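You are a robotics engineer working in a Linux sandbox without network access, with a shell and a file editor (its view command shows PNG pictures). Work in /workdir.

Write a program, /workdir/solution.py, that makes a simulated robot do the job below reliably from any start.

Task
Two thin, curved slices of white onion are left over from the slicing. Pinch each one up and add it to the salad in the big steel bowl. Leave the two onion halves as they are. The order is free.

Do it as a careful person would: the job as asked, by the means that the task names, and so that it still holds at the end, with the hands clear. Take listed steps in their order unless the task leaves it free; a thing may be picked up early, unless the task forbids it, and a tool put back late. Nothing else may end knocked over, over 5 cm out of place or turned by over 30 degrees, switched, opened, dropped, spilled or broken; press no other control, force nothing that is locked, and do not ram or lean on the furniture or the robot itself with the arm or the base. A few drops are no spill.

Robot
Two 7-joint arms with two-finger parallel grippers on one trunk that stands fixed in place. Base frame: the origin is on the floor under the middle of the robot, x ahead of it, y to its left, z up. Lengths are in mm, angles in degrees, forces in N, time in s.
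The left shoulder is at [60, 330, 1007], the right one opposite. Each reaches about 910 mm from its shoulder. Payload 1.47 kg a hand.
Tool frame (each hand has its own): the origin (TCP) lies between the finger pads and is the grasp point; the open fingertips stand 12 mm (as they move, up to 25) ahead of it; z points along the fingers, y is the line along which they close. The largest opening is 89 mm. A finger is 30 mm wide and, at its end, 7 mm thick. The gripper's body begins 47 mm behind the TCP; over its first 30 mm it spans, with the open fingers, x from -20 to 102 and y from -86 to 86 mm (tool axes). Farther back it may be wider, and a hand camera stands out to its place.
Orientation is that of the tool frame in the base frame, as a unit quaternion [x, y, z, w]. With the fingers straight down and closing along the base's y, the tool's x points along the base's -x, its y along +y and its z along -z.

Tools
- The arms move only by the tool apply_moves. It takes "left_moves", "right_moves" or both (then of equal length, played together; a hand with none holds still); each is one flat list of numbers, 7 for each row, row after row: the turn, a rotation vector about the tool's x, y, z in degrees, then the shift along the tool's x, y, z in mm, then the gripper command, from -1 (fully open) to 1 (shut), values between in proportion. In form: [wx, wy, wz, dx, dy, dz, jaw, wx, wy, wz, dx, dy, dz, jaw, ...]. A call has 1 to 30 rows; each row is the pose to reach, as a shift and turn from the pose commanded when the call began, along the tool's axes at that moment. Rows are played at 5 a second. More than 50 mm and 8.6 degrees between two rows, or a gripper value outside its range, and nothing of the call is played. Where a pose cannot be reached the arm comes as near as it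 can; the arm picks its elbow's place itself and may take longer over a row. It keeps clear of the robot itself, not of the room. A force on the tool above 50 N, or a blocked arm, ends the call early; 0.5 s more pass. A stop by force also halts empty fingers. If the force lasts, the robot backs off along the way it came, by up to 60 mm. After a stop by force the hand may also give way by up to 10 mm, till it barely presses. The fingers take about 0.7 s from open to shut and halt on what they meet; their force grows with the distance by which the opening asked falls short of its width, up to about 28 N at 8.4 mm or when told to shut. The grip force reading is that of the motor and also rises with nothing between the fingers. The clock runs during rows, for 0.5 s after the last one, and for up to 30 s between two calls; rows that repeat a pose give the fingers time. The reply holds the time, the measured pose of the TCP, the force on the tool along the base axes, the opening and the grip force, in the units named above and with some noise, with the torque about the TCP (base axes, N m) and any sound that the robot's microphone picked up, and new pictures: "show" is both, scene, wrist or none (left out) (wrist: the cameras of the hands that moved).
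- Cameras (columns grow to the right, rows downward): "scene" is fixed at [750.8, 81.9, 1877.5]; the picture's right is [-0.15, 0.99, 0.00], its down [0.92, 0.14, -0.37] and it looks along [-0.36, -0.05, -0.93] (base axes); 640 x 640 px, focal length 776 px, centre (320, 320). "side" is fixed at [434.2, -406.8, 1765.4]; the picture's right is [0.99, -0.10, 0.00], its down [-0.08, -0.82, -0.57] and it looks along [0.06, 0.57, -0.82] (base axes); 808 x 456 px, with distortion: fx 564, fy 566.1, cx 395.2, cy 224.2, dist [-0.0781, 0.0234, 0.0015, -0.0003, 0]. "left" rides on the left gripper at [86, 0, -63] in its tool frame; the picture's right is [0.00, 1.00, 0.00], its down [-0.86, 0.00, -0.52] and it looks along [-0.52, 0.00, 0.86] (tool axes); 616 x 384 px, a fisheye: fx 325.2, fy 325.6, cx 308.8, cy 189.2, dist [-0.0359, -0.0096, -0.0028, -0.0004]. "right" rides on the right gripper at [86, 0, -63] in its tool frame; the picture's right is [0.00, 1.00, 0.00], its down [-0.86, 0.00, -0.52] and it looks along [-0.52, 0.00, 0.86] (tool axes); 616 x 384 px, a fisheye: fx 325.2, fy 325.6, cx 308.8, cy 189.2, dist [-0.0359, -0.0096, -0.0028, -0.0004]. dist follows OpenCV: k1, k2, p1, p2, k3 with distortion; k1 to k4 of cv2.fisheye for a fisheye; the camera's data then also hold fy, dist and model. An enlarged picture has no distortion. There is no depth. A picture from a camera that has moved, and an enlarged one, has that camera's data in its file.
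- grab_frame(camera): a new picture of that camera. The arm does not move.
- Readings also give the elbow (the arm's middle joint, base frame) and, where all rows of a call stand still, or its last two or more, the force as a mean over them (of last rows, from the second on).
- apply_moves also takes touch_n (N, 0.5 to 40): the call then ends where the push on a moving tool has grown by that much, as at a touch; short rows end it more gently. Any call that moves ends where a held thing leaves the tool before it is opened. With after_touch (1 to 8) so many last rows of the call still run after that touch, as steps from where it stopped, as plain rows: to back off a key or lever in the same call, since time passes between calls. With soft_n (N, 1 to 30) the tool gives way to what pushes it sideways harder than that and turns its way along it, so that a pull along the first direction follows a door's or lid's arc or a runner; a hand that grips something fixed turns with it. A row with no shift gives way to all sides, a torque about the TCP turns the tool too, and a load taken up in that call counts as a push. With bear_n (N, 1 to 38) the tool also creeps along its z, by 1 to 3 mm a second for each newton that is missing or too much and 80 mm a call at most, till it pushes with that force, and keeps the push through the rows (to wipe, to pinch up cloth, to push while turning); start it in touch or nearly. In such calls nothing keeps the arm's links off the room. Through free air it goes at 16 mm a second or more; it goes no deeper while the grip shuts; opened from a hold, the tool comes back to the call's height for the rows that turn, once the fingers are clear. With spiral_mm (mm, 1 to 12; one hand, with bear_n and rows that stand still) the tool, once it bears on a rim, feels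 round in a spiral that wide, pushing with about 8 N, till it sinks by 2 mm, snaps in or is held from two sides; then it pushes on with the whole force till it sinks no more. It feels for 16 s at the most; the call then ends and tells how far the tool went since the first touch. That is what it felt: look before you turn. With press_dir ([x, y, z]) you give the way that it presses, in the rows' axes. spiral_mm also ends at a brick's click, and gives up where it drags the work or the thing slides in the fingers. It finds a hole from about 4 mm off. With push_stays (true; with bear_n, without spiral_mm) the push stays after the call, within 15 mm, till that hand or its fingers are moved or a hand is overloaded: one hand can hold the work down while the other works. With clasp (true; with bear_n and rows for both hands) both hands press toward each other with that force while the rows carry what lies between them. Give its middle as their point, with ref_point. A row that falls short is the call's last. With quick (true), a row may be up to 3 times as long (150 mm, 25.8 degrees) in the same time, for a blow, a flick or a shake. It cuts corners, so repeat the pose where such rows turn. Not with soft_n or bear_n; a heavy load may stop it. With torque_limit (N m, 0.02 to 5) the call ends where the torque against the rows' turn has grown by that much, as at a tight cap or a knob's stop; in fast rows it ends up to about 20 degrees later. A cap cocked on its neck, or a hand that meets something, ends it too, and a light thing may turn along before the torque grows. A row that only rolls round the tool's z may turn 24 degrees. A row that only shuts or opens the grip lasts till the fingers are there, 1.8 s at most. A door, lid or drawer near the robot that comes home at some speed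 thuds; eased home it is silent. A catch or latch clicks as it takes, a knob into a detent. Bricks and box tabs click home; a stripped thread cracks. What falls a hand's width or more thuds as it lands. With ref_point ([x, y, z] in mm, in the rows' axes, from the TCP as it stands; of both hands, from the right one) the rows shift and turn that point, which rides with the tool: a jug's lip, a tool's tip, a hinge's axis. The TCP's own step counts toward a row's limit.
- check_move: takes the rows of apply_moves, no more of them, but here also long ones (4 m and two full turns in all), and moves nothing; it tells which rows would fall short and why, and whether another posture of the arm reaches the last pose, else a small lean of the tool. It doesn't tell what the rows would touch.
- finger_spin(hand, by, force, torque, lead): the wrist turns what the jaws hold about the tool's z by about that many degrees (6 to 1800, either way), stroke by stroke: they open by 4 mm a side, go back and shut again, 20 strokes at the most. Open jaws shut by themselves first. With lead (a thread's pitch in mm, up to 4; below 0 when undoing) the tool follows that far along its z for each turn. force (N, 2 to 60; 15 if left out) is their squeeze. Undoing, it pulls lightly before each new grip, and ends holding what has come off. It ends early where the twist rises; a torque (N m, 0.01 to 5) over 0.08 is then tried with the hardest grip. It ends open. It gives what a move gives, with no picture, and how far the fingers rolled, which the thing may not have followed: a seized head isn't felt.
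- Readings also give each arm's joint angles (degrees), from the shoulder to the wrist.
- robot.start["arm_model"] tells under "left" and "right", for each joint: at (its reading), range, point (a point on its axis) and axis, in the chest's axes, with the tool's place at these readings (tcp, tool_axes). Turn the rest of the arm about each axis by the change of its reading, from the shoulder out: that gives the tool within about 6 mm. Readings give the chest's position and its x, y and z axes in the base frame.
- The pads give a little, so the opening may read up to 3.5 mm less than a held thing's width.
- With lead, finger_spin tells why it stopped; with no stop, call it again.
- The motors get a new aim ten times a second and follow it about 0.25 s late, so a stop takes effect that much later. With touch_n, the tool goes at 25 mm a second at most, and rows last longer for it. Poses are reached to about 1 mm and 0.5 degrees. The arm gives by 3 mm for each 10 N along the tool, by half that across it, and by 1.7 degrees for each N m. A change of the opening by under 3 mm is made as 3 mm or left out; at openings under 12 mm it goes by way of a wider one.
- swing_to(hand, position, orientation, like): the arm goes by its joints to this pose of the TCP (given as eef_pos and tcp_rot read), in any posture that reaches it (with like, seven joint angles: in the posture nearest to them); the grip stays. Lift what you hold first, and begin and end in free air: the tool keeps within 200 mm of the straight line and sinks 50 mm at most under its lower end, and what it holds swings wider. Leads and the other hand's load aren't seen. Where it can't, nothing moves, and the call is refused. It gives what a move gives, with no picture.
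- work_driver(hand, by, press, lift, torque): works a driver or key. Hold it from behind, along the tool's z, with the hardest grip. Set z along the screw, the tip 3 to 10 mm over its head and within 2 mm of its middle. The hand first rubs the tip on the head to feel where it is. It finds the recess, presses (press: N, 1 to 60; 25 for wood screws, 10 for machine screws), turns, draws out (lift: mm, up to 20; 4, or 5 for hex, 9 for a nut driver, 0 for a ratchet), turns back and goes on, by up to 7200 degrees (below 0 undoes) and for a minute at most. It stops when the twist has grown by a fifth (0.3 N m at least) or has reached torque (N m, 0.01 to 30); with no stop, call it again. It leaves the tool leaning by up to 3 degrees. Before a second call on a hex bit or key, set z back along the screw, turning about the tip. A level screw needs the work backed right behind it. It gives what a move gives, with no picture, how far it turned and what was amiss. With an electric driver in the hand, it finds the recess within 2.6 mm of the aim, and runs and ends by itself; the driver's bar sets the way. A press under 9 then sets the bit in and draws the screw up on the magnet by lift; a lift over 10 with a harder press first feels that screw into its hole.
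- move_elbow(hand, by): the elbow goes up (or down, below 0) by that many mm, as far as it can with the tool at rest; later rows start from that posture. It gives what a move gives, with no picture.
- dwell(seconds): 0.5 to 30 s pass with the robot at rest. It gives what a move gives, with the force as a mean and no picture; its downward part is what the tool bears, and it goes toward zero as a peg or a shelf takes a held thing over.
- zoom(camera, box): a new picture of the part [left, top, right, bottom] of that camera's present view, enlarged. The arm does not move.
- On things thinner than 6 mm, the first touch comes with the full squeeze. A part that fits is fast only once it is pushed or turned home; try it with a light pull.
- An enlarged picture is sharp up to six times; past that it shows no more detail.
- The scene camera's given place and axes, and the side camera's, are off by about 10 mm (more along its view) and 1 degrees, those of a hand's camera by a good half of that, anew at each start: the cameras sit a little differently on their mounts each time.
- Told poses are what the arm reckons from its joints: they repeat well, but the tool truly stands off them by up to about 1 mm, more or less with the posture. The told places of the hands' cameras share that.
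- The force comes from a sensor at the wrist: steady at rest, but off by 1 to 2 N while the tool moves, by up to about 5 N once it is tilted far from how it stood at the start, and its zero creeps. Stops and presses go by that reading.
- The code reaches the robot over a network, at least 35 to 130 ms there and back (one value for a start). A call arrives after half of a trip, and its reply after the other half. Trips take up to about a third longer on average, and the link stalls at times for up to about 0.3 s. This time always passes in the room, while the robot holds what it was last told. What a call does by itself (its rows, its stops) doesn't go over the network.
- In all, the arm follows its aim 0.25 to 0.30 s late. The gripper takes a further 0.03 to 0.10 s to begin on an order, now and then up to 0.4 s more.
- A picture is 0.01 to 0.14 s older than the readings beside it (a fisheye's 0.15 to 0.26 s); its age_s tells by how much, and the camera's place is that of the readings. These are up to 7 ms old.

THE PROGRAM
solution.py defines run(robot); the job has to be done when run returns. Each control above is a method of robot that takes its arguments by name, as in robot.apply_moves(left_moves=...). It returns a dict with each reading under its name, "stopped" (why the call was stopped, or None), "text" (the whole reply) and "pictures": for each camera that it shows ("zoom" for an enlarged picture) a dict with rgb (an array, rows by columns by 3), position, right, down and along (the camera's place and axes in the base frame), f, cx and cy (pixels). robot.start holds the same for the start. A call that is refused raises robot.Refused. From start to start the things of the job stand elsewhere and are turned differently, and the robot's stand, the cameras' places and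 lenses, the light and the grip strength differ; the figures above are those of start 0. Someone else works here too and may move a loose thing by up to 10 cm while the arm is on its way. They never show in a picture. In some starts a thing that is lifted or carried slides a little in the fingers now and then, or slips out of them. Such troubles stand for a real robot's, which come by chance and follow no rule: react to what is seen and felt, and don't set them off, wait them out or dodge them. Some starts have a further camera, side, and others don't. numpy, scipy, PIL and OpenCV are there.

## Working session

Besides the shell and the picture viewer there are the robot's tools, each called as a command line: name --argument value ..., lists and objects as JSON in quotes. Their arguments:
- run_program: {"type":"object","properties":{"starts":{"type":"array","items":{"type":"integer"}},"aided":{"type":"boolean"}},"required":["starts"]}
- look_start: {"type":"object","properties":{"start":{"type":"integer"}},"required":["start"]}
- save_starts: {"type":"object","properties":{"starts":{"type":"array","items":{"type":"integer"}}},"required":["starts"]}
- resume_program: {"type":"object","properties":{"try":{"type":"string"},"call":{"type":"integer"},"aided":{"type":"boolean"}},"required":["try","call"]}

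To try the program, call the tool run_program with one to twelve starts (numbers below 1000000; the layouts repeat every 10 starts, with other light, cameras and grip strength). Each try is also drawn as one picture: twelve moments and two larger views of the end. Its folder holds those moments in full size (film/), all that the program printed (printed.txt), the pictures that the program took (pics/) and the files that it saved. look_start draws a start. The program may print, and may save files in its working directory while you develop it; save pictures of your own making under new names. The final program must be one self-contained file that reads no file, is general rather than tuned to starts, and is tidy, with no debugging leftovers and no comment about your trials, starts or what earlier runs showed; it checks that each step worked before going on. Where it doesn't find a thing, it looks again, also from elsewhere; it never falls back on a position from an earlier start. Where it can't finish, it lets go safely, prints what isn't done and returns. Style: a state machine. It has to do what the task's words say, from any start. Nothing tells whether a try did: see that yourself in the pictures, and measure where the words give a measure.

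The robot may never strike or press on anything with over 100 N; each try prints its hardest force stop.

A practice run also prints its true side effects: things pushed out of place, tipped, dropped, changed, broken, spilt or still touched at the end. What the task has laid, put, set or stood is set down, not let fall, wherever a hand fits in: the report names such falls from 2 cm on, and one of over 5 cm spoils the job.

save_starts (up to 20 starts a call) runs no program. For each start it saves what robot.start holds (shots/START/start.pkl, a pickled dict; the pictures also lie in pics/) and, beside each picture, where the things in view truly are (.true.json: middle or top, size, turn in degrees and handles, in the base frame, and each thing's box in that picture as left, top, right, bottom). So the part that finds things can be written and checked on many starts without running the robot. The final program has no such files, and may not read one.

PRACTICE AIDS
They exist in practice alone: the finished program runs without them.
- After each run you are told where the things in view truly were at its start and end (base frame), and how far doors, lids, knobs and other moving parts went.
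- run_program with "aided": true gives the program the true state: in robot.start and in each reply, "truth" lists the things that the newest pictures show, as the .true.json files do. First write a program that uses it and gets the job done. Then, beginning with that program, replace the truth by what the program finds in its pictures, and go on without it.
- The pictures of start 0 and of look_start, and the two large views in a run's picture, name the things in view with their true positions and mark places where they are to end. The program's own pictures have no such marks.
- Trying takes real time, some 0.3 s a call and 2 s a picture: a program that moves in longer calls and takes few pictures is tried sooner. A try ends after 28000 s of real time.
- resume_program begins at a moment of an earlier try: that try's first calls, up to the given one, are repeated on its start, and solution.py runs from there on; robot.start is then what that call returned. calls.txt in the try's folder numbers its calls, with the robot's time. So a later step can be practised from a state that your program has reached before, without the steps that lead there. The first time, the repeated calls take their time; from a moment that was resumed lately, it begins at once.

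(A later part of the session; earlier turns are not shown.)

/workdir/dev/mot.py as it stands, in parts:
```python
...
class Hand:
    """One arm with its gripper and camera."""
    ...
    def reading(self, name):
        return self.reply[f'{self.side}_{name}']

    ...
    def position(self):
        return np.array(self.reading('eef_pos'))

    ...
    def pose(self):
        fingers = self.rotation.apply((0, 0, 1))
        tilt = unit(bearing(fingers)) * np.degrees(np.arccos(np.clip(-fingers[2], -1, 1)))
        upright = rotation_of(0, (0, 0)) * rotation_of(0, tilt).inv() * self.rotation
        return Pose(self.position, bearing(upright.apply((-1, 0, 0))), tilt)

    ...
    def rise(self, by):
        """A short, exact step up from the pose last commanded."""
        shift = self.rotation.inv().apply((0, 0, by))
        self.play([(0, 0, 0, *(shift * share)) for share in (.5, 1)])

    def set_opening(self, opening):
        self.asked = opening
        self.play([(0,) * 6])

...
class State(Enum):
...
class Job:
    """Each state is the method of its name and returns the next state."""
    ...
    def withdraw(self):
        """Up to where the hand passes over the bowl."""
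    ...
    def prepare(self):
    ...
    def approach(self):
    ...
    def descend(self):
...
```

```bash
cd /workdir; for s in 0 4 1; do echo == $s; sed 's/, /,/g' runs/014_start$s/log.txt; echo; done
```

```text
== 0
z0 905.5 h0 1.4 tilt [-0.   0.1]
s  0 h1.4 F-0.1 13: w12.80 g[0.0,0.0,0.1,0.0] 12: w12.40 g[0.9,0.8,0.8,0.6]
s  3 h1.8 F0.2 13: w13.20 g[0.1,0.0,0.1,0.0] 12: w12.00 g[0.0,0.2,0.1,0.1] 11: w11.60 g[1.0,1.1,1.0,1.0]
s  6 h1.3 F-0.1 13: w12.80 g[0.0,0.0,0.0,0.1] 12: w11.60 g[0.0,0.2,0.1,0.0] 11: w11.20 g[1.1,1.2,1.0,0.9]
s  9 h0.5 F-0.1 13: w13.20 g[0.0,0.1,0.0,0.1] 12: w12.00 g[0.1,0.1,0.1,0.0] 11: w11.60 g[1.1,1.1,0.9,1.2]
s 12 h1.4 F-0.2 13: w13.20 g[0.0,0.1,0.0,0.0] 12: w12.40 g[0.1,0.0,0.1,0.1] 11: w11.60 g[0.1,0.0,0.1,0.1]
s  0 h1.2 F-0.1 13: w13.60 g[0.1,0.1,0.1,0.1] 12: w12.40 g[0.1,0.1,0.0,0.2] 11: w12.00 g[1.3,0.7,1.2,1.5]
s -3 h1.3 F-0.3 13: w12.80 g[0.1,0.0,0.1,0.0] 12: w12.40 g[1.1,1.2,1.3,0.7]
s -6 h1.1 F0.0 13: w13.20 g[0.1,0.0,0.0,0.0] 12: w12.40 g[0.5,1.0,0.1,0.2]
s -9 h0.8 F-0.1 13: w13.20 g[0.0,0.1,0.1,0.0] 12: w12.00 g[0.0,0.1,0.1,0.0] 11: w11.60 g[0.6,0.6,0.6,0.7]
s-12 h0.9 F-0.2 13: w12.40 g[0.0,0.2,0.0,0.0] 12: w11.60 g[0.1,0.0,0.0,0.0] 11: w11.20 g[1.6,1.2,1.4,1.6]
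s  0 h1.3 F-0.1 13: w13.20 g[0.0,0.0,0.1,0.1] 12: w12.40 g[0.7,0.3,0.7,0.3]
z0 905.8 h0 0.7 tilt [-0.1  0.1]
s  0 h1.1 F-0.1 13: w12.80 g[0.0,0.1,0.1,0.1] 12: w12.00 g[0.1,0.2,0.1,0.1] 11: w11.20 g[0.5,0.6,1.2,1.0]
s  3 h1.0 F0.0 13: w13.20 g[0.0,0.1,0.1,0.1] 12: w12.40 g[0.1,0.0,0.0,0.1] 11: w11.20 g[0.1,0.0,0.1,0.0]
s  6 h1.5 F-0.2 13: w13.20 g[0.1,0.0,0.0,0.1] 12: w12.40 g[0.0,0.1,0.0,0.0] 11: w11.20 g[0.1,0.0,0.1,0.1]
s  9 h1.3 F0.1 13: w13.20 g[0.0,0.1,0.1,0.1] 12: w12.40 g[0.0,0.0,0.0,0.1] 11: w11.20 g[0.1,0.0,0.1,0.1]
s 12 h0.7 F0.0 13: w13.20 g[0.1,0.1,0.1,0.1] 12: w12.40 g[0.1,0.1,0.1,0.0] 11: w11.20 g[0.0,0.1,0.0,0.1]
s  0 h1.6 F0.2 13: w13.20 g[0.1,0.1,0.1,0.1] 12: w12.40 g[0.1,0.2,0.0,0.0] 11: w11.60 g[0.2,0.7,0.0,0.2]
s -3 h1.0 F-0.2 13: w12.40 g[0.0,0.1,0.0,0.1] 12: w12.40 g[0.1,0.1,0.0,0.0] 11: w11.60 g[0.0,0.1,0.0,0.1]
s -6 h0.9 F-0.1 13: w12.40 g[0.0,0.0,0.0,0.1] 12: w12.40 g[0.0,0.2,0.1,0.2] 11: w11.60 g[0.1,0.1,0.1,0.1]
s -9 h1.0 F-0.2 13: w12.40 g[0.0,0.1,0.0,0.0] 12: w11.60 g[0.1,0.0,0.1,0.0] 11: w11.60 g[0.1,0.1,0.0,0.0]
s-12 h1.0 F-0.1 13: w12.40 g[0.1,0.1,0.1,0.0] 12: w11.60 g[0.1,0.1,0.0,0.2] 11: w11.60 g[0.0,0.0,0.0,0.0]
s  0 h1.1 F-0.1 13: w12.40 g[0.0,0.1,0.1,0.1] 12: w11.60 g[0.2,0.2,0.1,0.5] 11: w11.20 g[1.7,1.6,1.5,1.9]
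== 4
z0 906.4 h0 1.0 tilt [ 0.  -0.1]
s  0 h1.1 F0.2 13: w12.90 g[0.0,0.2,0.0,0.2] 12: w12.30 g[0.5,0.8,1.1,0.5]
s  3 h1.2 F0.3 13: w13.20 g[0.1,0.0,0.0,0.0] 12: w12.00 g[0.1,0.0,0.0,0.0] 11: w12.00 g[1.9,1.0,1.3,1.4]
s  6 h1.2 F0.1 13: w12.90 g[0.1,0.1,0.0,0.1] 12: w11.50 g[0.0,0.0,0.0,0.0] 11: w11.20 g[0.6,0.8,0.6,1.6]
s  9 h1.4 F0.3 13: w13.20 g[0.0,0.1,0.0,0.0] 12: w12.00 g[0.0,0.1,0.1,0.1] 11: w11.50 g[0.5,0.9,0.3,0.8]
s 12 h1.3 F0.2 13: w13.20 g[0.1,0.0,0.1,0.1] 12: w12.30 g[0.0,0.1,0.0,0.2] 11: w11.50 g[0.5,0.1,0.0,0.4]
s  0 h1.0 F0.2 13: w12.30 g[0.0,0.2,0.0,0.0] 12: w12.00 g[1.4,1.1,1.5,0.9]
s -3 h0.9 F0.1 13: w12.90 g[0.1,0.0,0.0,0.0] 12: w12.30 g[0.9,0.2,1.0,0.1]
s -6 h1.9 F0.2 13: w13.20 g[0.0,0.0,0.0,0.0] 12: w12.00 g[0.0,0.0,0.2,0.0] 11: w11.50 g[1.1,1.0,1.0,0.8]
s -9 h1.7 F0.0 13: w12.30 g[0.1,0.0,0.1,0.0] 12: w11.50 g[0.0,0.1,0.0,0.2] 11: w11.20 g[1.1,1.0,0.7,0.7]
s-12 h1.6 F0.0 13: w12.90 g[0.0,0.0,0.0,0.1] 12: w12.00 g[0.0,0.1,0.0,0.1] 11: w11.50 g[1.0,0.7,0.5,0.9]
s  0 h0.9 F0.2 13: w13.20 g[0.1,0.1,0.0,0.2] 12: w12.30 g[0.3,0.0,0.0,0.0] 11: w11.62 g[2.4,1.7,2.0,1.8]
== 1
z0 906.4 h0 1.0 tilt [-0.1  0.1]
s  0 h1.1 F0.0 13: w12.80 g[0.0,0.0,0.1,0.0] 12: w12.00 g[0.1,0.0,0.2,0.0] 11: w11.20 g[1.3,0.5,0.7,0.7]
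s  3 h0.9 F0.2 13: w13.20 g[0.0,0.2,0.2,0.0] 12: w12.00 g[0.0,0.0,0.2,0.0] 11: w11.20 g[0.0,0.1,0.1,0.1]
s  6 h1.2 F-0.2 13: w13.20 g[0.0,0.0,0.0,0.1] 12: w12.40 g[0.1,0.1,0.0,0.0] 11: w11.20 g[0.0,0.0,0.1,0.1]
s  9 h0.9 F0.1 13: w13.20 g[0.1,0.0,0.0,0.0] 12: w12.40 g[0.1,0.1,0.1,0.1] 11: w11.20 g[0.1,0.0,0.0,0.1]
s 12 h1.2 F0.2 13: w13.20 g[0.0,0.1,0.0,0.2] 12: w12.40 g[0.1,0.0,0.1,0.1] 11: w11.20 g[0.1,0.0,0.0,0.0]
s  0 h0.3 F-0.1 13: w13.20 g[0.1,0.0,0.1,0.0] 12: w12.40 g[0.1,0.1,0.1,0.1] 11: w11.50 g[0.1,0.0,0.4,0.4]
s -3 h1.7 F-0.2 13: w12.40 g[0.1,0.1,0.1,0.1] 12: w12.40 g[0.0,0.0,0.1,0.0] 11: w11.50 g[0.0,0.0,0.1,0.0]
s -6 h1.3 F-0.2 13: w12.40 g[0.0,0.0,0.1,0.0] 12: w11.50 g[0.0,0.1,0.1,0.0] 11: w11.50 g[0.0,0.1,0.0,0.1]
s -9 h1.4 F0.1 13: w12.40 g[0.0,0.0,0.0,0.1] 12: w11.50 g[0.1,0.2,0.0,0.1] 11: w10.30 g[0.2,0.1,0.3,0.4]
s-12 h1.2 F-0.1 13: w12.40 g[0.1,0.1,0.1,0.1] 12: w11.50 g[0.2,0.0,0.2,0.0] 11: w10.80 g[0.1,0.8,0.2,0.8]
s  0 h1.4 F0.0 13: w12.80 g[0.1,0.0,0.0,0.1] 12: w11.50 g[0.0,0.0,0.1,0.1] 11: w11.20 g[0.9,0.7,1.4,1.2]
z0 906.4 h0 1.8 tilt [0.1 0.2]
s  0 h0.9 F-0.1 13: w12.80 g[0.1,0.0,0.0,0.0] 12: w12.10 g[0.9,1.1,0.7,1.1]
s  3 h0.7 F-0.5 13: w13.20 g[0.0,0.0,0.0,0.0] 12: w12.40 g[0.3,0.2,0.4,0.5]
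s  6 h0.6 F-0.4 13: w13.20 g[0.0,0.1,0.2,0.0] 12: w12.40 g[0.0,0.0,0.0,0.0] 11: w11.50 g[0.4,0.8,1.2,0.8]
s  9 h1.0 F-0.2 13: w12.40 g[0.0,0.1,0.1,0.0] 12: w11.50 g[0.0,0.1,0.1,0.0] 11: w11.20 g[1.7,1.9,1.3,1.7]
s 12 h0.9 F-0.3 13: w13.20 g[0.0,0.1,0.1,0.1] 12: w12.00 g[0.1,0.2,0.0,0.1] 11: w11.50 g[0.4,1.2,1.2,0.7]
s  0 h0.6 F-0.6 13: w13.70 g[0.0,0.1,0.1,0.0] 12: w12.40 g[0.0,0.0,0.0,0.1] 11: w11.20 g[0.0,0.0,0.1,0.0]
s -3 h0.2 F-0.7 13: w13.20 g[0.1,0.0,0.1,0.1] 12: w12.40 g[0.0,0.0,0.0,0.0] 11: w11.20 g[0.1,0.0,0.1,0.1]
s -6 h0.8 F-1.0 13: w13.20 g[0.0,0.0,0.1,0.1] 12: w12.40 g[0.1,0.1,0.0,0.0] 11: w11.20 g[0.1,0.0,0.0,0.0]
s -9 h0.4 F-1.0 13: w13.20 g[0.1,0.1,0.0,0.1] 12: w12.40 g[0.1,0.1,0.1,0.1] 11: w11.20 g[0.0,0.0,0.1,0.0]
s-12 h0.5 F-0.7 13: w13.20 g[0.0,0.0,0.1,0.0] 12: w12.40 g[0.1,0.1,0.0,0.1] 11: w11.50 g[0.0,0.0,0.1,0.0]
s  0 h0.5 F-0.7 13: w12.80 g[0.0,0.1,0.0,0.0] 12: w12.00 g[0.1,0.1,0.0,0.1] 11: w10.80 g[0.7,0.4,0.0,0.2]
```

View /workdir/runs/014_start1/film.png

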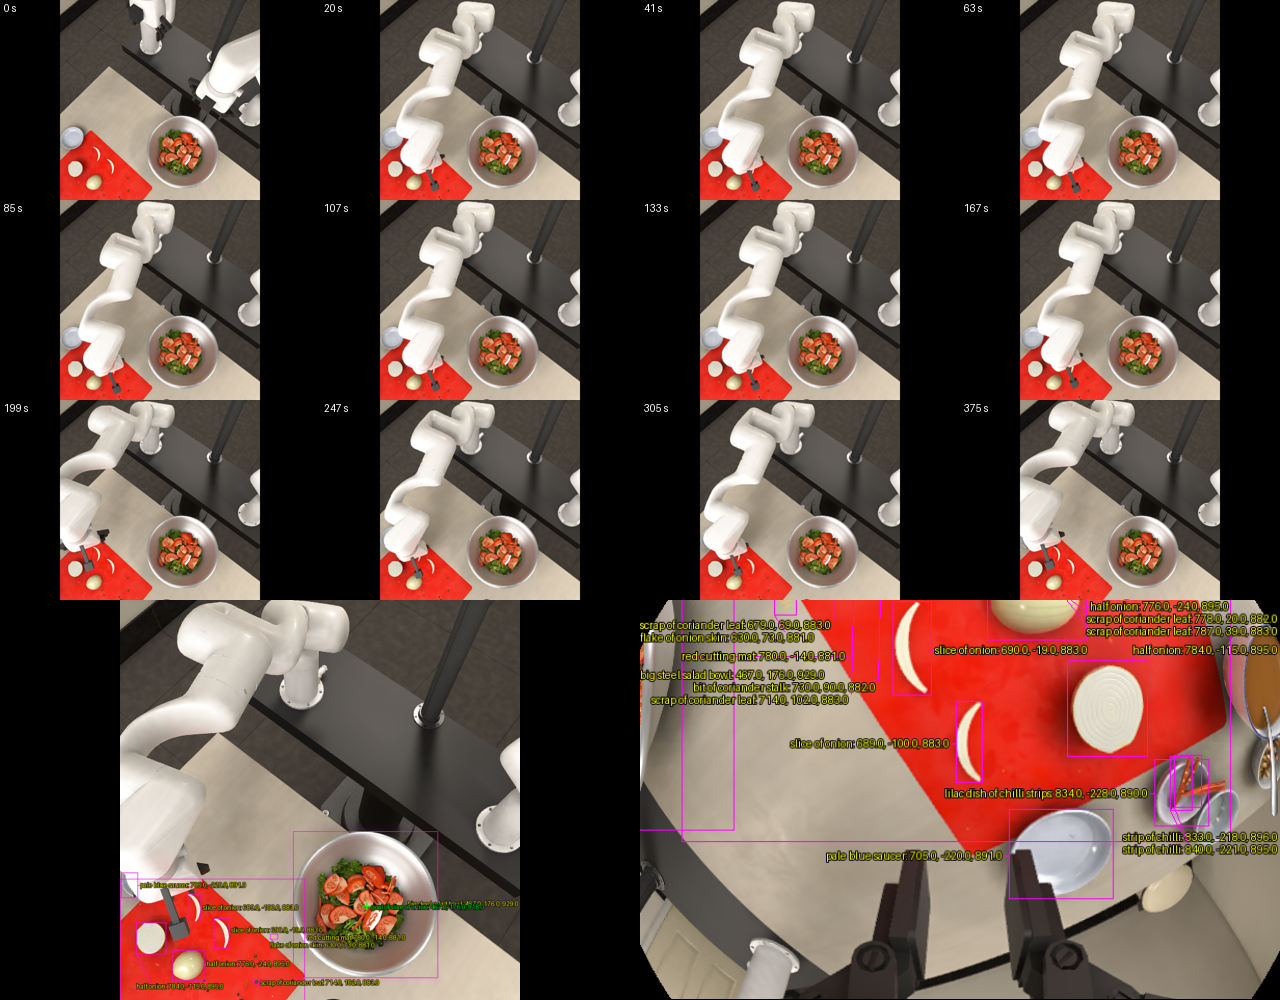

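```bash
cd /workdir; ls runs/014_start1 runs/014_start1/film runs/014_start1/pics; cat runs/014_start1/printed.txt; sed -n '1,30p' runs/014_start1/calls.txt | cut -c1-200
```

```text
runs/014_start1:
calls.txt
film
film.png
log.txt
pics
printed.txt
solution.py

runs/014_start1/film:
00_0s.png
01_20s.png
02_41s.png
03_63s.png
04_85s.png
05_107s.png
06_133s.png
07_167s.png
08_199s.png
09_247s.png
10_305s.png
11_375s.png

runs/014_start1/pics:
000_left.json
000_left.png
000_right.json
000_right.png
000_scene.json
000_scene.png
000_side.json
000_side.png
004_right.json
004_right.png
006_right.json
006_right.png
009_right.json
009_right.png
010_scene.json
010_scene.png
015_right.json
015_right.png
236_right.json
236_right.png
237_scene.json
237_scene.png
241_right.json
241_right.png
1 3.0 s apply_moves
2 5.6 s apply_moves
3 5.6 s grab_frame
4 7.3 s apply_moves
5 7.4 s grab_frame
6 13.3 s apply_moves
7 13.4 s grab_frame
8 13.5 s grab_frame
9 20.0 s apply_moves
10 22.4 s apply_moves
11 23.4 s apply_moves
12 23.5 s grab_frame
13 24.6 s apply_moves
14 25.6 s apply_moves
15 26.6 s apply_moves
16 27.6 s apply_moves
17 28.6 s apply_moves
18 29.9 s apply_moves
19 30.7 s apply_moves
20 31.5 s apply_moves
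21 32.3 s apply_moves
22 33.3 s apply_moves
23 34.3 s apply_moves
24 35.1 s apply_moves
25 35.9 s apply_moves
26 36.7 s apply_moves
27 37.7 s apply_moves
28 38.7 s apply_moves
29 39.5 s apply_moves
30 40.3 s apply_moves
```

```bash
cd /workdir; grep -m2 -B1 -A2 "the force" runs/009_start4/log.txt; cat > dev/e11.py <<'EOF'

def run(robot):
    J = Job(robot); J.prepare(); H = J.hand
    play = Hand.play; Z = []; L = []
    def p2(self, rows, **o):
        try: t = play(self, rows, **o)
        except Slipped: Z.append('slip'); return False
        if t: Z.append(self.position[2])
        return t
    Hand.play = p2
    for k, onion in enumerate(list(J.waiting)):
        J.onion = onion
        if J.approach() is State.DESCEND and J.descend() is State.PINCH:
            H = J.hand; z0 = Z[-1]
            H.set_opening(17)
            H.rise(z0 + 1.4 - H.position[2])
            out = ['z0 %.1f tilt %s' % (z0, H.pose.tilt.round(1))]
            def close(ask):
                H.set_opening(17); f0 = H.reading('force')[2]; H.set_opening(ask); g = [H.reading('grip_force')]
                H.play([(0,) * 6]); g.append(H.reading('grip_force'))
                out.append(f'[h{H.position[2] - z0:.1f} F{f0},{H.reading("force")[2]} {ask}:{H.reading("width")}/{np.mean(g):.1f}]')
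                return np.mean(g)
            for ask in (13, 12, 11, 10):
                if close(ask) > .5: break
            for i in range(16):
                if k == 0: H.set_opening(17); H.rise(-.2)
                if close(ask) > 9: break
            H.set_opening(17); H.rise(z0 + 1.4 - H.position[2]); close(ask); close(ask)
            L.append(' '.join(out))
            H.set_opening(30)
        J.withdraw()
    open('log.txt', 'w').write('\n'.join(L))
EOF
cat dev/vis.py dev/mot.py dev/e11.py > solution.py
```

```text
(no output)
```

run_program --starts '[1,2,3,5]'

```text
start 1: the program ran to its end; ended at 202 s after 194 calls; force stops 0; side effects: onion slice broken; picture: runs/015_start1/film.png
truly, at the start (base frame, mm): slice of onion middle [690.0, -100.0, 883.0], turned -90.0 degrees; big steel salad bowl middle [467.0, 176.0, 929.0], turned 8.0 degrees; slice of onion middle [690.0, -20.0, 883.0], turned -90.0 degrees; slice of tomato middle [405.0, 157.0, 919.0], turned 10.0 degrees; strip of chilli middle [395.0, 197.0, 917.0], turned 13.0 degrees; strip of chilli middle [410.0, 189.0, 919.0], turned 17.0 degrees; slice of tomato middle [396.0, 163.0, 915.0], turned 10.0 degrees; strip of chilli middle [399.0, 203.0, 916.0], turned 16.0 degrees; strip of chilli middle [420.0, 156.0, 916.0], turned 24.0 degrees; strip of chilli middle [418.0, 198.0, 917.0], turned 1.0 degrees; strip of chilli middle [436.0, 193.0, 917.0], turned 9.0 degrees; strip of chilli middle [430.0, 166.0, 914.0], turned 6.0 degrees; slice of tomato middle [405.0, 195.0, 911.0], turned 5.0 degrees; slice of tomato middle [444.0, 142.0, 919.0], turned 9.0 degrees; strip of chilli middle [445.0, 192.0, 917.0], turned 19.0 degrees; slice of tomato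 middle [423.0, 165.0, 910.0], turned 8.0 degrees
truly, at the end (base frame, mm): slice of onion middle [690.0, -100.0, 883.0], turned -93.0 degrees; big steel salad bowl middle [467.0, 176.0, 929.0], turned 8.0 degrees; slice of onion middle [690.0, -18.0, 883.0], turned -91.0 degrees; half onion middle [784.0, -114.0, 895.0], turned -90.0 degrees; half onion middle [776.0, -23.0, 895.0], turned -90.0 degrees; pale blue saucer middle [705.0, -221.0, 891.0], turned -89.0 degrees; red cutting mat middle [779.0, -13.0, 881.0], turned -92.0 degrees; scrap of coriander leaf middle [777.0, 21.0, 882.0], turned -91.0 degrees; scrap of coriander leaf middle [678.0, 70.0, 883.0], turned -91.0 degrees; scrap of coriander leaf middle [786.0, 40.0, 883.0], turned -90.0 degrees; flake of onion skin middle [630.0, 73.0, 881.0], turned -90.0 degrees; strip of chilli middle [833.0, -218.0, 896.0], turned -88.0 degrees; strip of chilli middle [840.0, -221.0, 895.0], turned -89.0 degrees; bit of coriander stalk middle [729.0, 91.0, 882.0], turned -90.0 degrees; lilac dish of chilli strips middle [834.0, -228.0, 890.0], turned -90.0 degrees; scrap of coriander leaf middle [784.0, 73.0, 883.0], turned -90.0 degrees
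truly, parts that move: top drawer slides from 0 (shut) to 475 (open) mm: 0 at the start, 0 to 0 on the way, 0 at the end

start 2: the program ran to its end; ended at 197 s after 189 calls; force stops 0; side effects: none; picture: runs/015_start2/film.png
truly, at the start (base frame, mm): slice of onion middle [649.0, -218.0, 883.0], turned -64.0 degrees; big steel salad bowl middle [402.0, 73.0, 929.0], turned 180.0 degrees; slice of onion middle [644.0, -92.0, 883.0], turned 39.0 degrees; strip of chilli middle [376.0, 42.0, 922.0], turned 180.0 degrees; slice of tomato middle [324.0, 126.0, 926.0], turned -180.0 degrees; slice of tomato middle [361.0, 99.0, 917.0], turned 179.0 degrees; slice of tomato middle [418.0, 72.0, 918.0], turned -179.0 degrees; strip of chilli middle [422.0, 54.0, 917.0], turned -169.0 degrees; slice of tomato middle [430.0, 103.0, 919.0], turned -179.0 degrees; slice of tomato middle [389.0, 44.0, 916.0], turned -180.0 degrees; strip of chilli middle [368.0, 63.0, 913.0], turned -173.0 degrees; strip of chilli middle [430.0, 52.0, 917.0], turned -180.0 degrees; slice of tomato middle [407.0, 148.0, 921.0], turned -170.0 degrees; slice of tomato middle [400.0, 72.0, 911.0], turned 180.0 degrees; slice of tomato middle [350.0, 120.0, 914.0], turned 178.0 degrees; slice of tomato middle [408.0, 139.0, 916.0], turned -180.0 degrees
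truly, at the end (base frame, mm): slice of onion middle [651.0, -219.0, 883.0], turned -62.0 degrees; big steel salad bowl middle [402.0, 73.0, 929.0], turned 180.0 degrees; slice of onion middle [644.0, -93.0, 883.0], turned 33.0 degrees; half onion middle [734.0, -216.0, 895.0], turned -90.0 degrees; pale blue saucer middle [656.0, -323.0, 891.0], turned -91.0 degrees; half onion middle [726.0, -125.0, 895.0], turned -90.0 degrees; red cutting mat middle [730.0, -115.0, 881.0], turned -92.0 degrees; scrap of coriander leaf middle [727.0, -82.0, 882.0], turned -92.0 degrees; strip of chilli middle [783.0, -318.0, 896.0], turned -88.0 degrees; strip of chilli middle [790.0, -320.0, 895.0], turned -89.0 degrees; lilac dish of chilli strips middle [784.0, -327.0, 890.0], turned -90.0 degrees; scrap of coriander leaf middle [736.0, -62.0, 883.0], turned -90.0 degrees; scrap of coriander leaf middle [628.0, -32.0, 883.0], turned -90.0 degrees; strip of chilli middle [807.0, -333.0, 901.0], turned -90.0 degrees; strip of chilli middle [807.0, -337.0, 899.0], turned -91.0 degrees; flake of onion skin middle [580.0, -27.0, 881.0], turned -90.0 degrees

start 3: the program ran to its end; ended at 172 s after 163 calls; force stops 0; side effects: onion slice broken; picture: runs/015_start3/film.png
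truly, at the start (base frame, mm): slice of onion middle [611.0, -217.0, 883.0], turned 108.0 degrees; big steel salad bowl middle [440.0, 70.0, 929.0], turned -90.0 degrees; slice of onion middle [661.0, -86.0, 883.0], turned -95.0 degrees; slice of tomato middle [365.0, 74.0, 921.0], turned -80.0 degrees; slice of tomato middle [409.0, 98.0, 919.0], turned -89.0 degrees; slice of tomato middle [430.0, 134.0, 919.0], turned -88.0 degrees; slice of tomato middle [374.0, 75.0, 916.0], turned -90.0 degrees; strip of chilli middle [427.0, 119.0, 916.0], turned -74.0 degrees; slice of tomato middle [406.0, 107.0, 911.0], turned -89.0 degrees; slice of tomato middle [441.0, 86.0, 918.0], turned -89.0 degrees; strip of chilli middle [436.0, 108.0, 914.0], turned -92.0 degrees; slice of tomato middle [437.0, 142.0, 915.0], turned -88.0 degrees; strip of chilli middle [461.0, 124.0, 919.0], turned -81.0 degrees; pinch of chopped herbs middle [373.0, 106.0, 915.0], turned -91.0 degrees; slice of tomato middle [395.0, 69.0, 910.0], turned -90.0 degrees; strip of chilli middle [459.0, 90.0, 917.0], turned -79.0 degrees
truly, at the end (base frame, mm): slice of onion middle [613.0, -217.0, 883.0], turned 104.0 degrees; big steel salad bowl middle [440.0, 70.0, 929.0], turned -90.0 degrees; slice of onion middle [662.0, -86.0, 883.0], turned -91.0 degrees; half onion middle [734.0, -215.0, 895.0], turned -90.0 degrees; pale blue saucer middle [656.0, -320.0, 891.0], turned -90.0 degrees; half onion middle [726.0, -124.0, 895.0], turned -90.0 degrees; red cutting mat middle [730.0, -114.0, 881.0], turned -92.0 degrees; scrap of coriander leaf middle [728.0, -81.0, 882.0], turned -91.0 degrees; strip of chilli middle [783.0, -318.0, 896.0], turned -88.0 degrees; strip of chilli middle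 [790.0, -320.0, 895.0], turned -89.0 degrees; scrap of coriander leaf middle [629.0, -31.0, 883.0], turned -90.0 degrees; lilac dish of chilli strips middle [784.0, -327.0, 890.0], turned -90.0 degrees; scrap of coriander leaf middle [737.0, -61.0, 883.0], turned -90.0 degrees; flake of onion skin middle [580.0, -27.0, 881.0], turned -90.0 degrees; strip of chilli middle [807.0, -333.0, 901.0], turned -90.0 degrees; strip of chilli middle [807.0, -337.0, 899.0], turned -91.0 degrees

start 5: the program ran to its end; ended at 138 s after 123 calls; force stops 0; side effects: none; picture: runs/015_start5/film.png
truly, at the start (base frame, mm): slice of onion middle [690.0, -150.0, 883.0], turned -90.0 degrees; big steel salad bowl middle [485.0, 113.0, 929.0], turned 89.0 degrees; slice of onion middle [677.0, -41.0, 883.0], turned 106.0 degrees; strip of chilli middle [454.0, 139.0, 922.0], turned 90.0 degrees; slice of tomato middle [427.0, 124.0, 911.0], turned 89.0 degrees; slice of tomato middle [456.0, 126.0, 916.0], turned 90.0 degrees; slice of tomato middle [430.0, 76.0, 912.0], turned 89.0 degrees; strip of chilli middle [466.0, 94.0, 917.0], turned 100.0 degrees; strip of chilli middle [464.0, 85.0, 917.0], turned 90.0 degrees; strip of chilli middle [456.0, 68.0, 917.0], turned 82.0 degrees; strip of chilli middle [464.0, 59.0, 919.0], turned 98.0 degrees; strip of chilli middle [448.0, 50.0, 916.0], turned 97.0 degrees; strip of chilli middle [453.0, 45.0, 917.0], turned 94.0 degrees; pinch of chopped herbs middle [419.0, 106.0, 903.0], turned 89.0 degrees; slice of tomato middle [484.0, 97.0, 918.0], turned 91.0 degrees; slice of tomato middle [464.0, 78.0, 912.0], turned 90.0 degrees
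truly, at the end (base frame, mm): slice of onion middle [690.0, -150.0, 883.0], turned -90.0 degrees; big steel salad bowl middle [485.0, 113.0, 929.0], turned 89.0 degrees; slice of onion middle [677.0, -41.0, 883.0], turned 106.0 degrees; half onion middle [784.0, -165.0, 895.0], turned -90.0 degrees; half onion middle [776.0, -74.0, 895.0], turned -90.0 degrees; pale blue saucer middle [705.0, -270.0, 891.0], turned -90.0 degrees; red cutting mat middle [780.0, -63.0, 881.0], turned -92.0 degrees; scrap of coriander leaf middle [777.0, -30.0, 882.0], turned -91.0 degrees; scrap of coriander leaf middle [679.0, 20.0, 883.0], turned -90.0 degrees; scrap of coriander leaf middle [787.0, -11.0, 883.0], turned -90.0 degrees; flake of onion skin middle [630.0, 23.0, 881.0], turned -90.0 degrees; strip of chilli middle [833.0, -268.0, 896.0], turned -88.0 degrees; bit of coriander stalk middle [729.0, 41.0, 882.0], turned -90.0 degrees; strip of chilli middle [840.0, -270.0, 895.0], turned -89.0 degrees; scrap of coriander leaf middle [784.0, 23.0, 883.0], turned -90.0 degrees; lilac dish of chilli strips middle [834.0, -277.0, 890.0], turned -90.0 degrees
truly, parts that move: top drawer slides from 0 (shut) to 475 (open) mm: 0 at the start, 0 to 0 on the way, 0 at the end
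```

```bash
cd /workdir; for s in 1 2 3 5; do echo == $s; cat runs/015_start$s/log.txt; echo; done
```

```text
== 1
z0 906.4 tilt [-0.1 -0.1] [h2.0 F0.2,0.1 13:12.8/0.0] [h2.0 F0.1,0.2 12:12.0/0.1] [h2.0 F0.1,-0.1 11:11.2/1.0] [h2.0 F0.1,0.2 11:11.5/0.8] [h1.2 F0.1,0.1 11:11.5/0.2] [h1.1 F0.1,0.0 11:11.5/0.2] [h1.1 F0.0,-0.1 11:11.2/1.6] [h1.1 F0.0,-0.2 11:11.2/0.9] [h1.1 F-0.2,-0.1 11:11.5/0.8] [h0.2 F-0.2,0.3 11:11.5/0.2] [h0.3 F0.1,-0.1 11:11.2/1.2] [h0.4 F-0.2,-0.1 11:11.2/0.5] [h0.1 F-0.2,1.8 11:11.5/0.3] [h0.1 F2.4,2.5 11:11.2/1.1] [h0.1 F2.8,2.4 11:11.2/1.1] [h0.2 F2.7,2.3 11:11.2/2.1] [h0.1 F2.6,2.5 11:11.2/1.3] [h0.2 F2.9,2.8 11:11.2/2.1] [h0.2 F3.7,1.1 11:10.3/12.7] [h1.3 F-0.4,-0.2 11:10.3/0.0] [h1.3 F-0.3,-0.3 11:10.3/0.1]
z0 906.5 tilt [0.1 0.1] [h2.2 F0.1,0.1 13:12.8/0.2] [h2.8 F0.1,2.2 12:12.0/0.1] [h3.6 F0.2,2.9 11:10.8/0.1] [h1.4 F-0.2,0.1 10:11.5/3.9] [h1.4 F-0.1,-0.1 10:11.5/2.7] [h1.4 F-0.2,-0.1 10:11.5/6.0] [h1.4 F0.1,-0.1 10:11.5/3.9] [h1.4 F-0.1,0.0 10:11.5/3.4] [h1.3 F0.2,0.1 10:11.5/3.2] [h1.3 F0.0,0.1 10:11.5/3.3] [h1.3 F-0.1,0.2 10:11.5/3.0] [h1.3 F0.2,0.0 10:11.5/2.8] [h1.3 F0.0,0.0 10:11.5/3.0] [h1.3 F-0.1,0.0 10:11.5/2.8] [h1.3 F0.0,0.0 10:11.5/3.1] [h1.3 F0.1,0.0 10:11.5/3.1] [h1.3 F0.0,0.1 10:11.5/3.2] [h1.3 F0.1,0.0 10:11.5/3.0] [h1.3 F-0.1,-0.2 10:11.5/3.0] [h1.3 F-0.1,-0.2 10:11.5/3.0] [h2.2 F-0.1,-0.1 10:11.5/2.6] [h3.7 F-0.4,2.5 10:10.3/0.1]
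== 2
z0 906.0 tilt [0. 0.] [h1.9 F0.2,0.1 13:12.8/0.0] [h1.5 F0.0,0.2 12:11.6/0.1] [h1.5 F0.0,-0.1 11:11.2/1.1] [h1.5 F-0.1,0.0 11:11.2/0.5] [h0.5 F0.1,0.0 11:11.2/0.2] [h0.7 F0.0,0.0 11:11.2/0.0] [h0.7 F0.0,0.0 11:11.2/0.1] [h0.7 F0.0,0.0 11:11.2/0.1] [h0.7 F0.0,-0.1 11:11.2/0.1] [h0.2 F-0.1,0.1 11:11.2/0.1] [h0.4 F0.3,0.1 11:11.2/0.2] [h0.2 F-0.1,2.3 11:11.2/0.1] [h0.2 F2.4,2.3 11:11.2/0.0] [h0.2 F2.8,2.5 11:10.4/5.3] [h-0.1 F2.9,2.7 11:10.4/8.5] [h0.0 F3.0,2.7 11:11.2/0.7] [h-0.1 F3.1,4.1 11:11.2/0.0] [h-0.1 F3.4,3.6 11:10.4/7.6] [h0.0 F3.9,3.8 11:10.4/3.3] [h0.0 F2.8,2.2 11:11.2/2.1] [h0.0 F1.0,2.3 11:11.2/0.5]
z0 905.8 tilt [0.4 0.1] [h1.4 F0.0,0.0 13:12.8/0.1] [h1.4 F0.1,0.1 12:12.0/0.9] [h1.4 F0.1,0.1 12:12.4/0.7] [h1.4 F0.2,0.1 12:12.4/0.2] [h1.4 F0.0,0.1 12:12.4/0.1] [h1.4 F0.1,0.1 12:12.4/0.0] [h1.4 F-0.1,0.0 12:12.4/0.0] [h1.4 F0.1,0.0 12:12.4/0.1] [h1.3 F0.0,0.0 12:12.4/0.1] [h1.3 F0.1,0.0 12:12.4/0.2] [h1.3 F0.0,0.0 12:12.4/0.1] [h1.3 F0.1,0.1 12:12.4/0.0] [h1.3 F0.1,0.1 12:12.4/0.1] [h1.3 F0.1,0.0 12:12.4/0.1] [h1.3 F0.2,-0.1 12:12.4/0.0] [h1.3 F0.1,-0.1 12:12.4/0.1] [h1.3 F0.1,0.0 12:12.4/0.1] [h1.3 F0.1,0.1 12:12.4/0.1] [h1.3 F0.0,0.1 12:12.4/0.1] [h1.3 F0.1,0.1 12:12.4/0.1]
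== 3
z0 906.6 tilt [0.2 0.1] [h1.5 F-0.1,0.1 13:12.9/0.1] [h1.5 F0.1,0.1 12:11.9/0.1] [h1.5 F0.0,0.0 11:11.2/0.4] [h1.5 F0.0,-0.2 10:9.9/2.2] [h1.5 F-0.2,-0.3 10:10.6/0.9] [h1.5 F-0.2,0.0 10:10.6/0.2] [h1.1 F-0.1,0.3 10:10.6/0.1] [h1.1 F0.0,0.0 10:10.6/0.1] [h1.1 F-0.1,-0.1 10:10.6/0.2] [h0.3 F0.1,0.1 10:10.6/0.1] [h0.6 F0.3,0.0 10:10.6/0.4] [h0.4 F2.0,-0.1 10:10.6/6.7] [h0.2 F2.2,2.4 10:9.9/2.2] [h0.2 F2.4,2.3 10:9.2/15.8] [h0.4 F0.2,-0.3 10:10.6/0.1] [h0.4 F-0.1,-0.1 10:10.6/0.1]
z0 906.6 tilt [ 0.1 -0.3] [h2.2 F-0.2,-0.1 13:12.9/0.1] [h2.7 F-0.1,1.6 12:11.6/0.1] [h1.9 F-0.1,0.2 11:11.6/2.5] [h1.9 F-0.2,-0.1 11:11.6/2.8] [h1.9 F-0.4,-0.1 11:11.6/3.0] [h1.9 F-0.3,-0.3 11:11.6/2.4] [h1.9 F-0.2,-0.4 11:11.6/2.9] [h1.9 F-0.3,-0.2 11:11.6/3.1] [h1.9 F-0.2,-0.2 11:11.6/3.0] [h1.9 F-0.4,-0.3 11:11.6/3.0] [h1.9 F-0.3,-0.3 11:11.6/2.7] [h1.9 F-0.5,-0.5 11:11.6/3.2] [h1.9 F-0.3,-0.3 11:11.6/2.9] [h1.9 F-0.4,-0.5 11:11.6/2.7] [h1.9 F-0.3,-0.4 11:11.6/2.8] [h1.9 F-0.5,-0.2 11:11.6/2.9] [h1.9 F-0.4,-0.5 11:11.6/2.8] [h1.9 F-0.4,-0.4 11:11.6/2.5] [h1.9 F-0.5,-0.4 11:11.6/2.5] [h1.9 F-0.3,-0.4 11:11.6/3.0] [h1.9 F-0.5,-0.3 11:11.6/2.5]
== 5
z0 906.9 tilt [-0.2 -0.1] [h1.8 F-0.4,-0.2 13:12.9/0.1] [h1.8 F-0.3,-0.3 12:11.9/0.2] [h1.8 F-0.2,-0.2 11:11.2/1.1] [h1.8 F-0.3,-0.2 11:11.6/0.2] [h1.8 F-0.3,-0.2 11:11.6/0.2] [h1.8 F-0.2,-0.3 11:11.2/1.3] [h1.1 F-0.3,-0.2 11:11.2/0.8] [h1.1 F-0.4,-0.2 11:11.6/0.7] [h1.1 F-0.4,-0.2 11:11.6/0.2] [h1.1 F-0.3,-0.3 11:11.2/1.6] [h1.1 F-0.3,-0.3 11:11.2/0.8] [h0.1 F0.3,-0.1 11:11.2/1.8] [h0.2 F-0.3,-0.3 11:11.2/0.6] [h0.2 F-0.3,-0.3 11:11.6/0.8] [h-0.1 F1.7,0.1 11:10.5/8.6] [h0.0 F2.3,2.5 11:13.3/4.7] [h-0.1 F2.6,2.1 11:11.2/0.0] [h0.1 F2.6,2.7 11:10.9/1.6] [h0.3 F2.9,2.7 11:13.3/5.0] [h0.3 F0.6,-0.1 11:10.9/1.1] [h0.4 F0.0,-0.2 11:11.2/0.6]
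```

```bash
cd /workdir; for d in runs/013_*; do echo == $d; cat $d/printed.txt; done; for d in runs/012_*; do echo == $d; grep -h pinch $d/printed.txt; done; head -c 1500 runs/012_start20/printed.txt
```

```text
== runs/013_start1
z0 906.4 h0 1.1 tilt [-0.1 -0.1] h3.6:9.6/0.1,0.1,F2.0 h3.8:9.2/0.1,0.0,F2.6 h1.8:10.3/0.1,0.1,F-0.1 h1.8:10.3/0.0,0.0,F-0.1 h0.8:10.3/0.0,0.2,F-0.2 h0.8:10.3/0.0,0.0,F-0.3 h0.8:10.3/0.1,0.0,F-0.5
z0 906.5 h0 1.0 tilt [-0.2 -0.1] h3.6:10.0/0.3,0.0,F2.5 h4.0:9.6/0.0,0.1,F2.5 h2.2:9.6/0.1,0.1,F-0.1 h1.3:9.2/0.0,0.1,F-0.1 h1.3:10.0/0.1,0.0,F-0.2 h1.3:10.0/0.0,0.0,F0.0 h0.6:10.0/0.1,0.1,F-0.3
== runs/013_start20
z0 907.0 h0 1.5 tilt [0.1 0.1] h3.9:9.9/0.0,0.2,F2.6 h1.7:9.9/0.0,0.0,F0.0 h1.7:9.9/0.1,0.1,F0.1 h1.7:9.5/0.1,0.1,F0.0 h0.6:9.5/0.0,0.0,F0.1 h0.6:9.2/0.0,0.0,F0.2 h0.6:9.9/0.1,0.2,F0.2
z0 907.4 h0 0.6 tilt [-0.3  0.2] h3.3:9.2/0.5,0.1,F1.5 h3.2:10.5/0.1,0.0,F1.9 h3.3:10.5/0.0,0.1,F2.4 h1.5:10.5/2.3,1.8,F-0.1 KICK
== runs/013_start21
z0 906.1 h0 1.1 tilt [ 0.  -0.3] h3.6:9.5/0.0,0.1,F2.7 h2.1:10.9/3.3,3.2,F0.1 h3.7:9.2/0.3,0.0,F2.8 h1.3:10.0/1.9,1.6,F0.2 KICK
z0 906.1 h0 1.4 tilt [-0.2 -0.1] h3.7:8.8/0.1,0.0,F3.3 h2.0:11.6/3.8,3.9,F0.2 h4.1:10.0/3.4,0.1,F1.5 KICK
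== runs/013_start23
z0 907.0 h0 0.8 tilt [0.1 0.1] h3.2:9.8/0.2,0.2,F2.8 h3.4:9.8/0.0,0.0,F2.4 h3.5:9.4/0.1,0.1,F2.5 h3.8:10.5/0.1,0.0,F0.7 KICK
z0 907.1 h0 1.1 tilt [-0.1  0.3] h3.7:9.8/0.4,0.0,F2.6 h3.6:9.4/0.1,0.0,F2.6 h3.4:10.5/0.3,0.1,F2.8 h1.4:11.3/5.1,5.2,F0.1 h1.4:11.7/3.6,3.5,F0.0 h1.2:10.9/24.8,2.2,F0.0 KICK
== runs/012_start14
== runs/012_start20
== runs/012_start21
== runs/012_start22
== runs/012_start23
== runs/012_start25
== runs/012_start27
== runs/012_start4
Traceback (most recent call last):
  File "solution.py", line 722, in run
    H.set_opening(17); H.set_opening(w); a = H.reading('grip_force'); H.play([(0,) * 6] * 4)
                                                                      ~~~~~~^^^^^^^^^^^^^^^^
  File "solution.py", line 711, in p2
    t = play(self, rows, **o)
  File "solution.py", line 382, in play
    raise Slipped(stopped)
<run_path>.Slipped: stopped in row 2 (right hand): the held thing left the tool; the commanded pose is now the measured one
```

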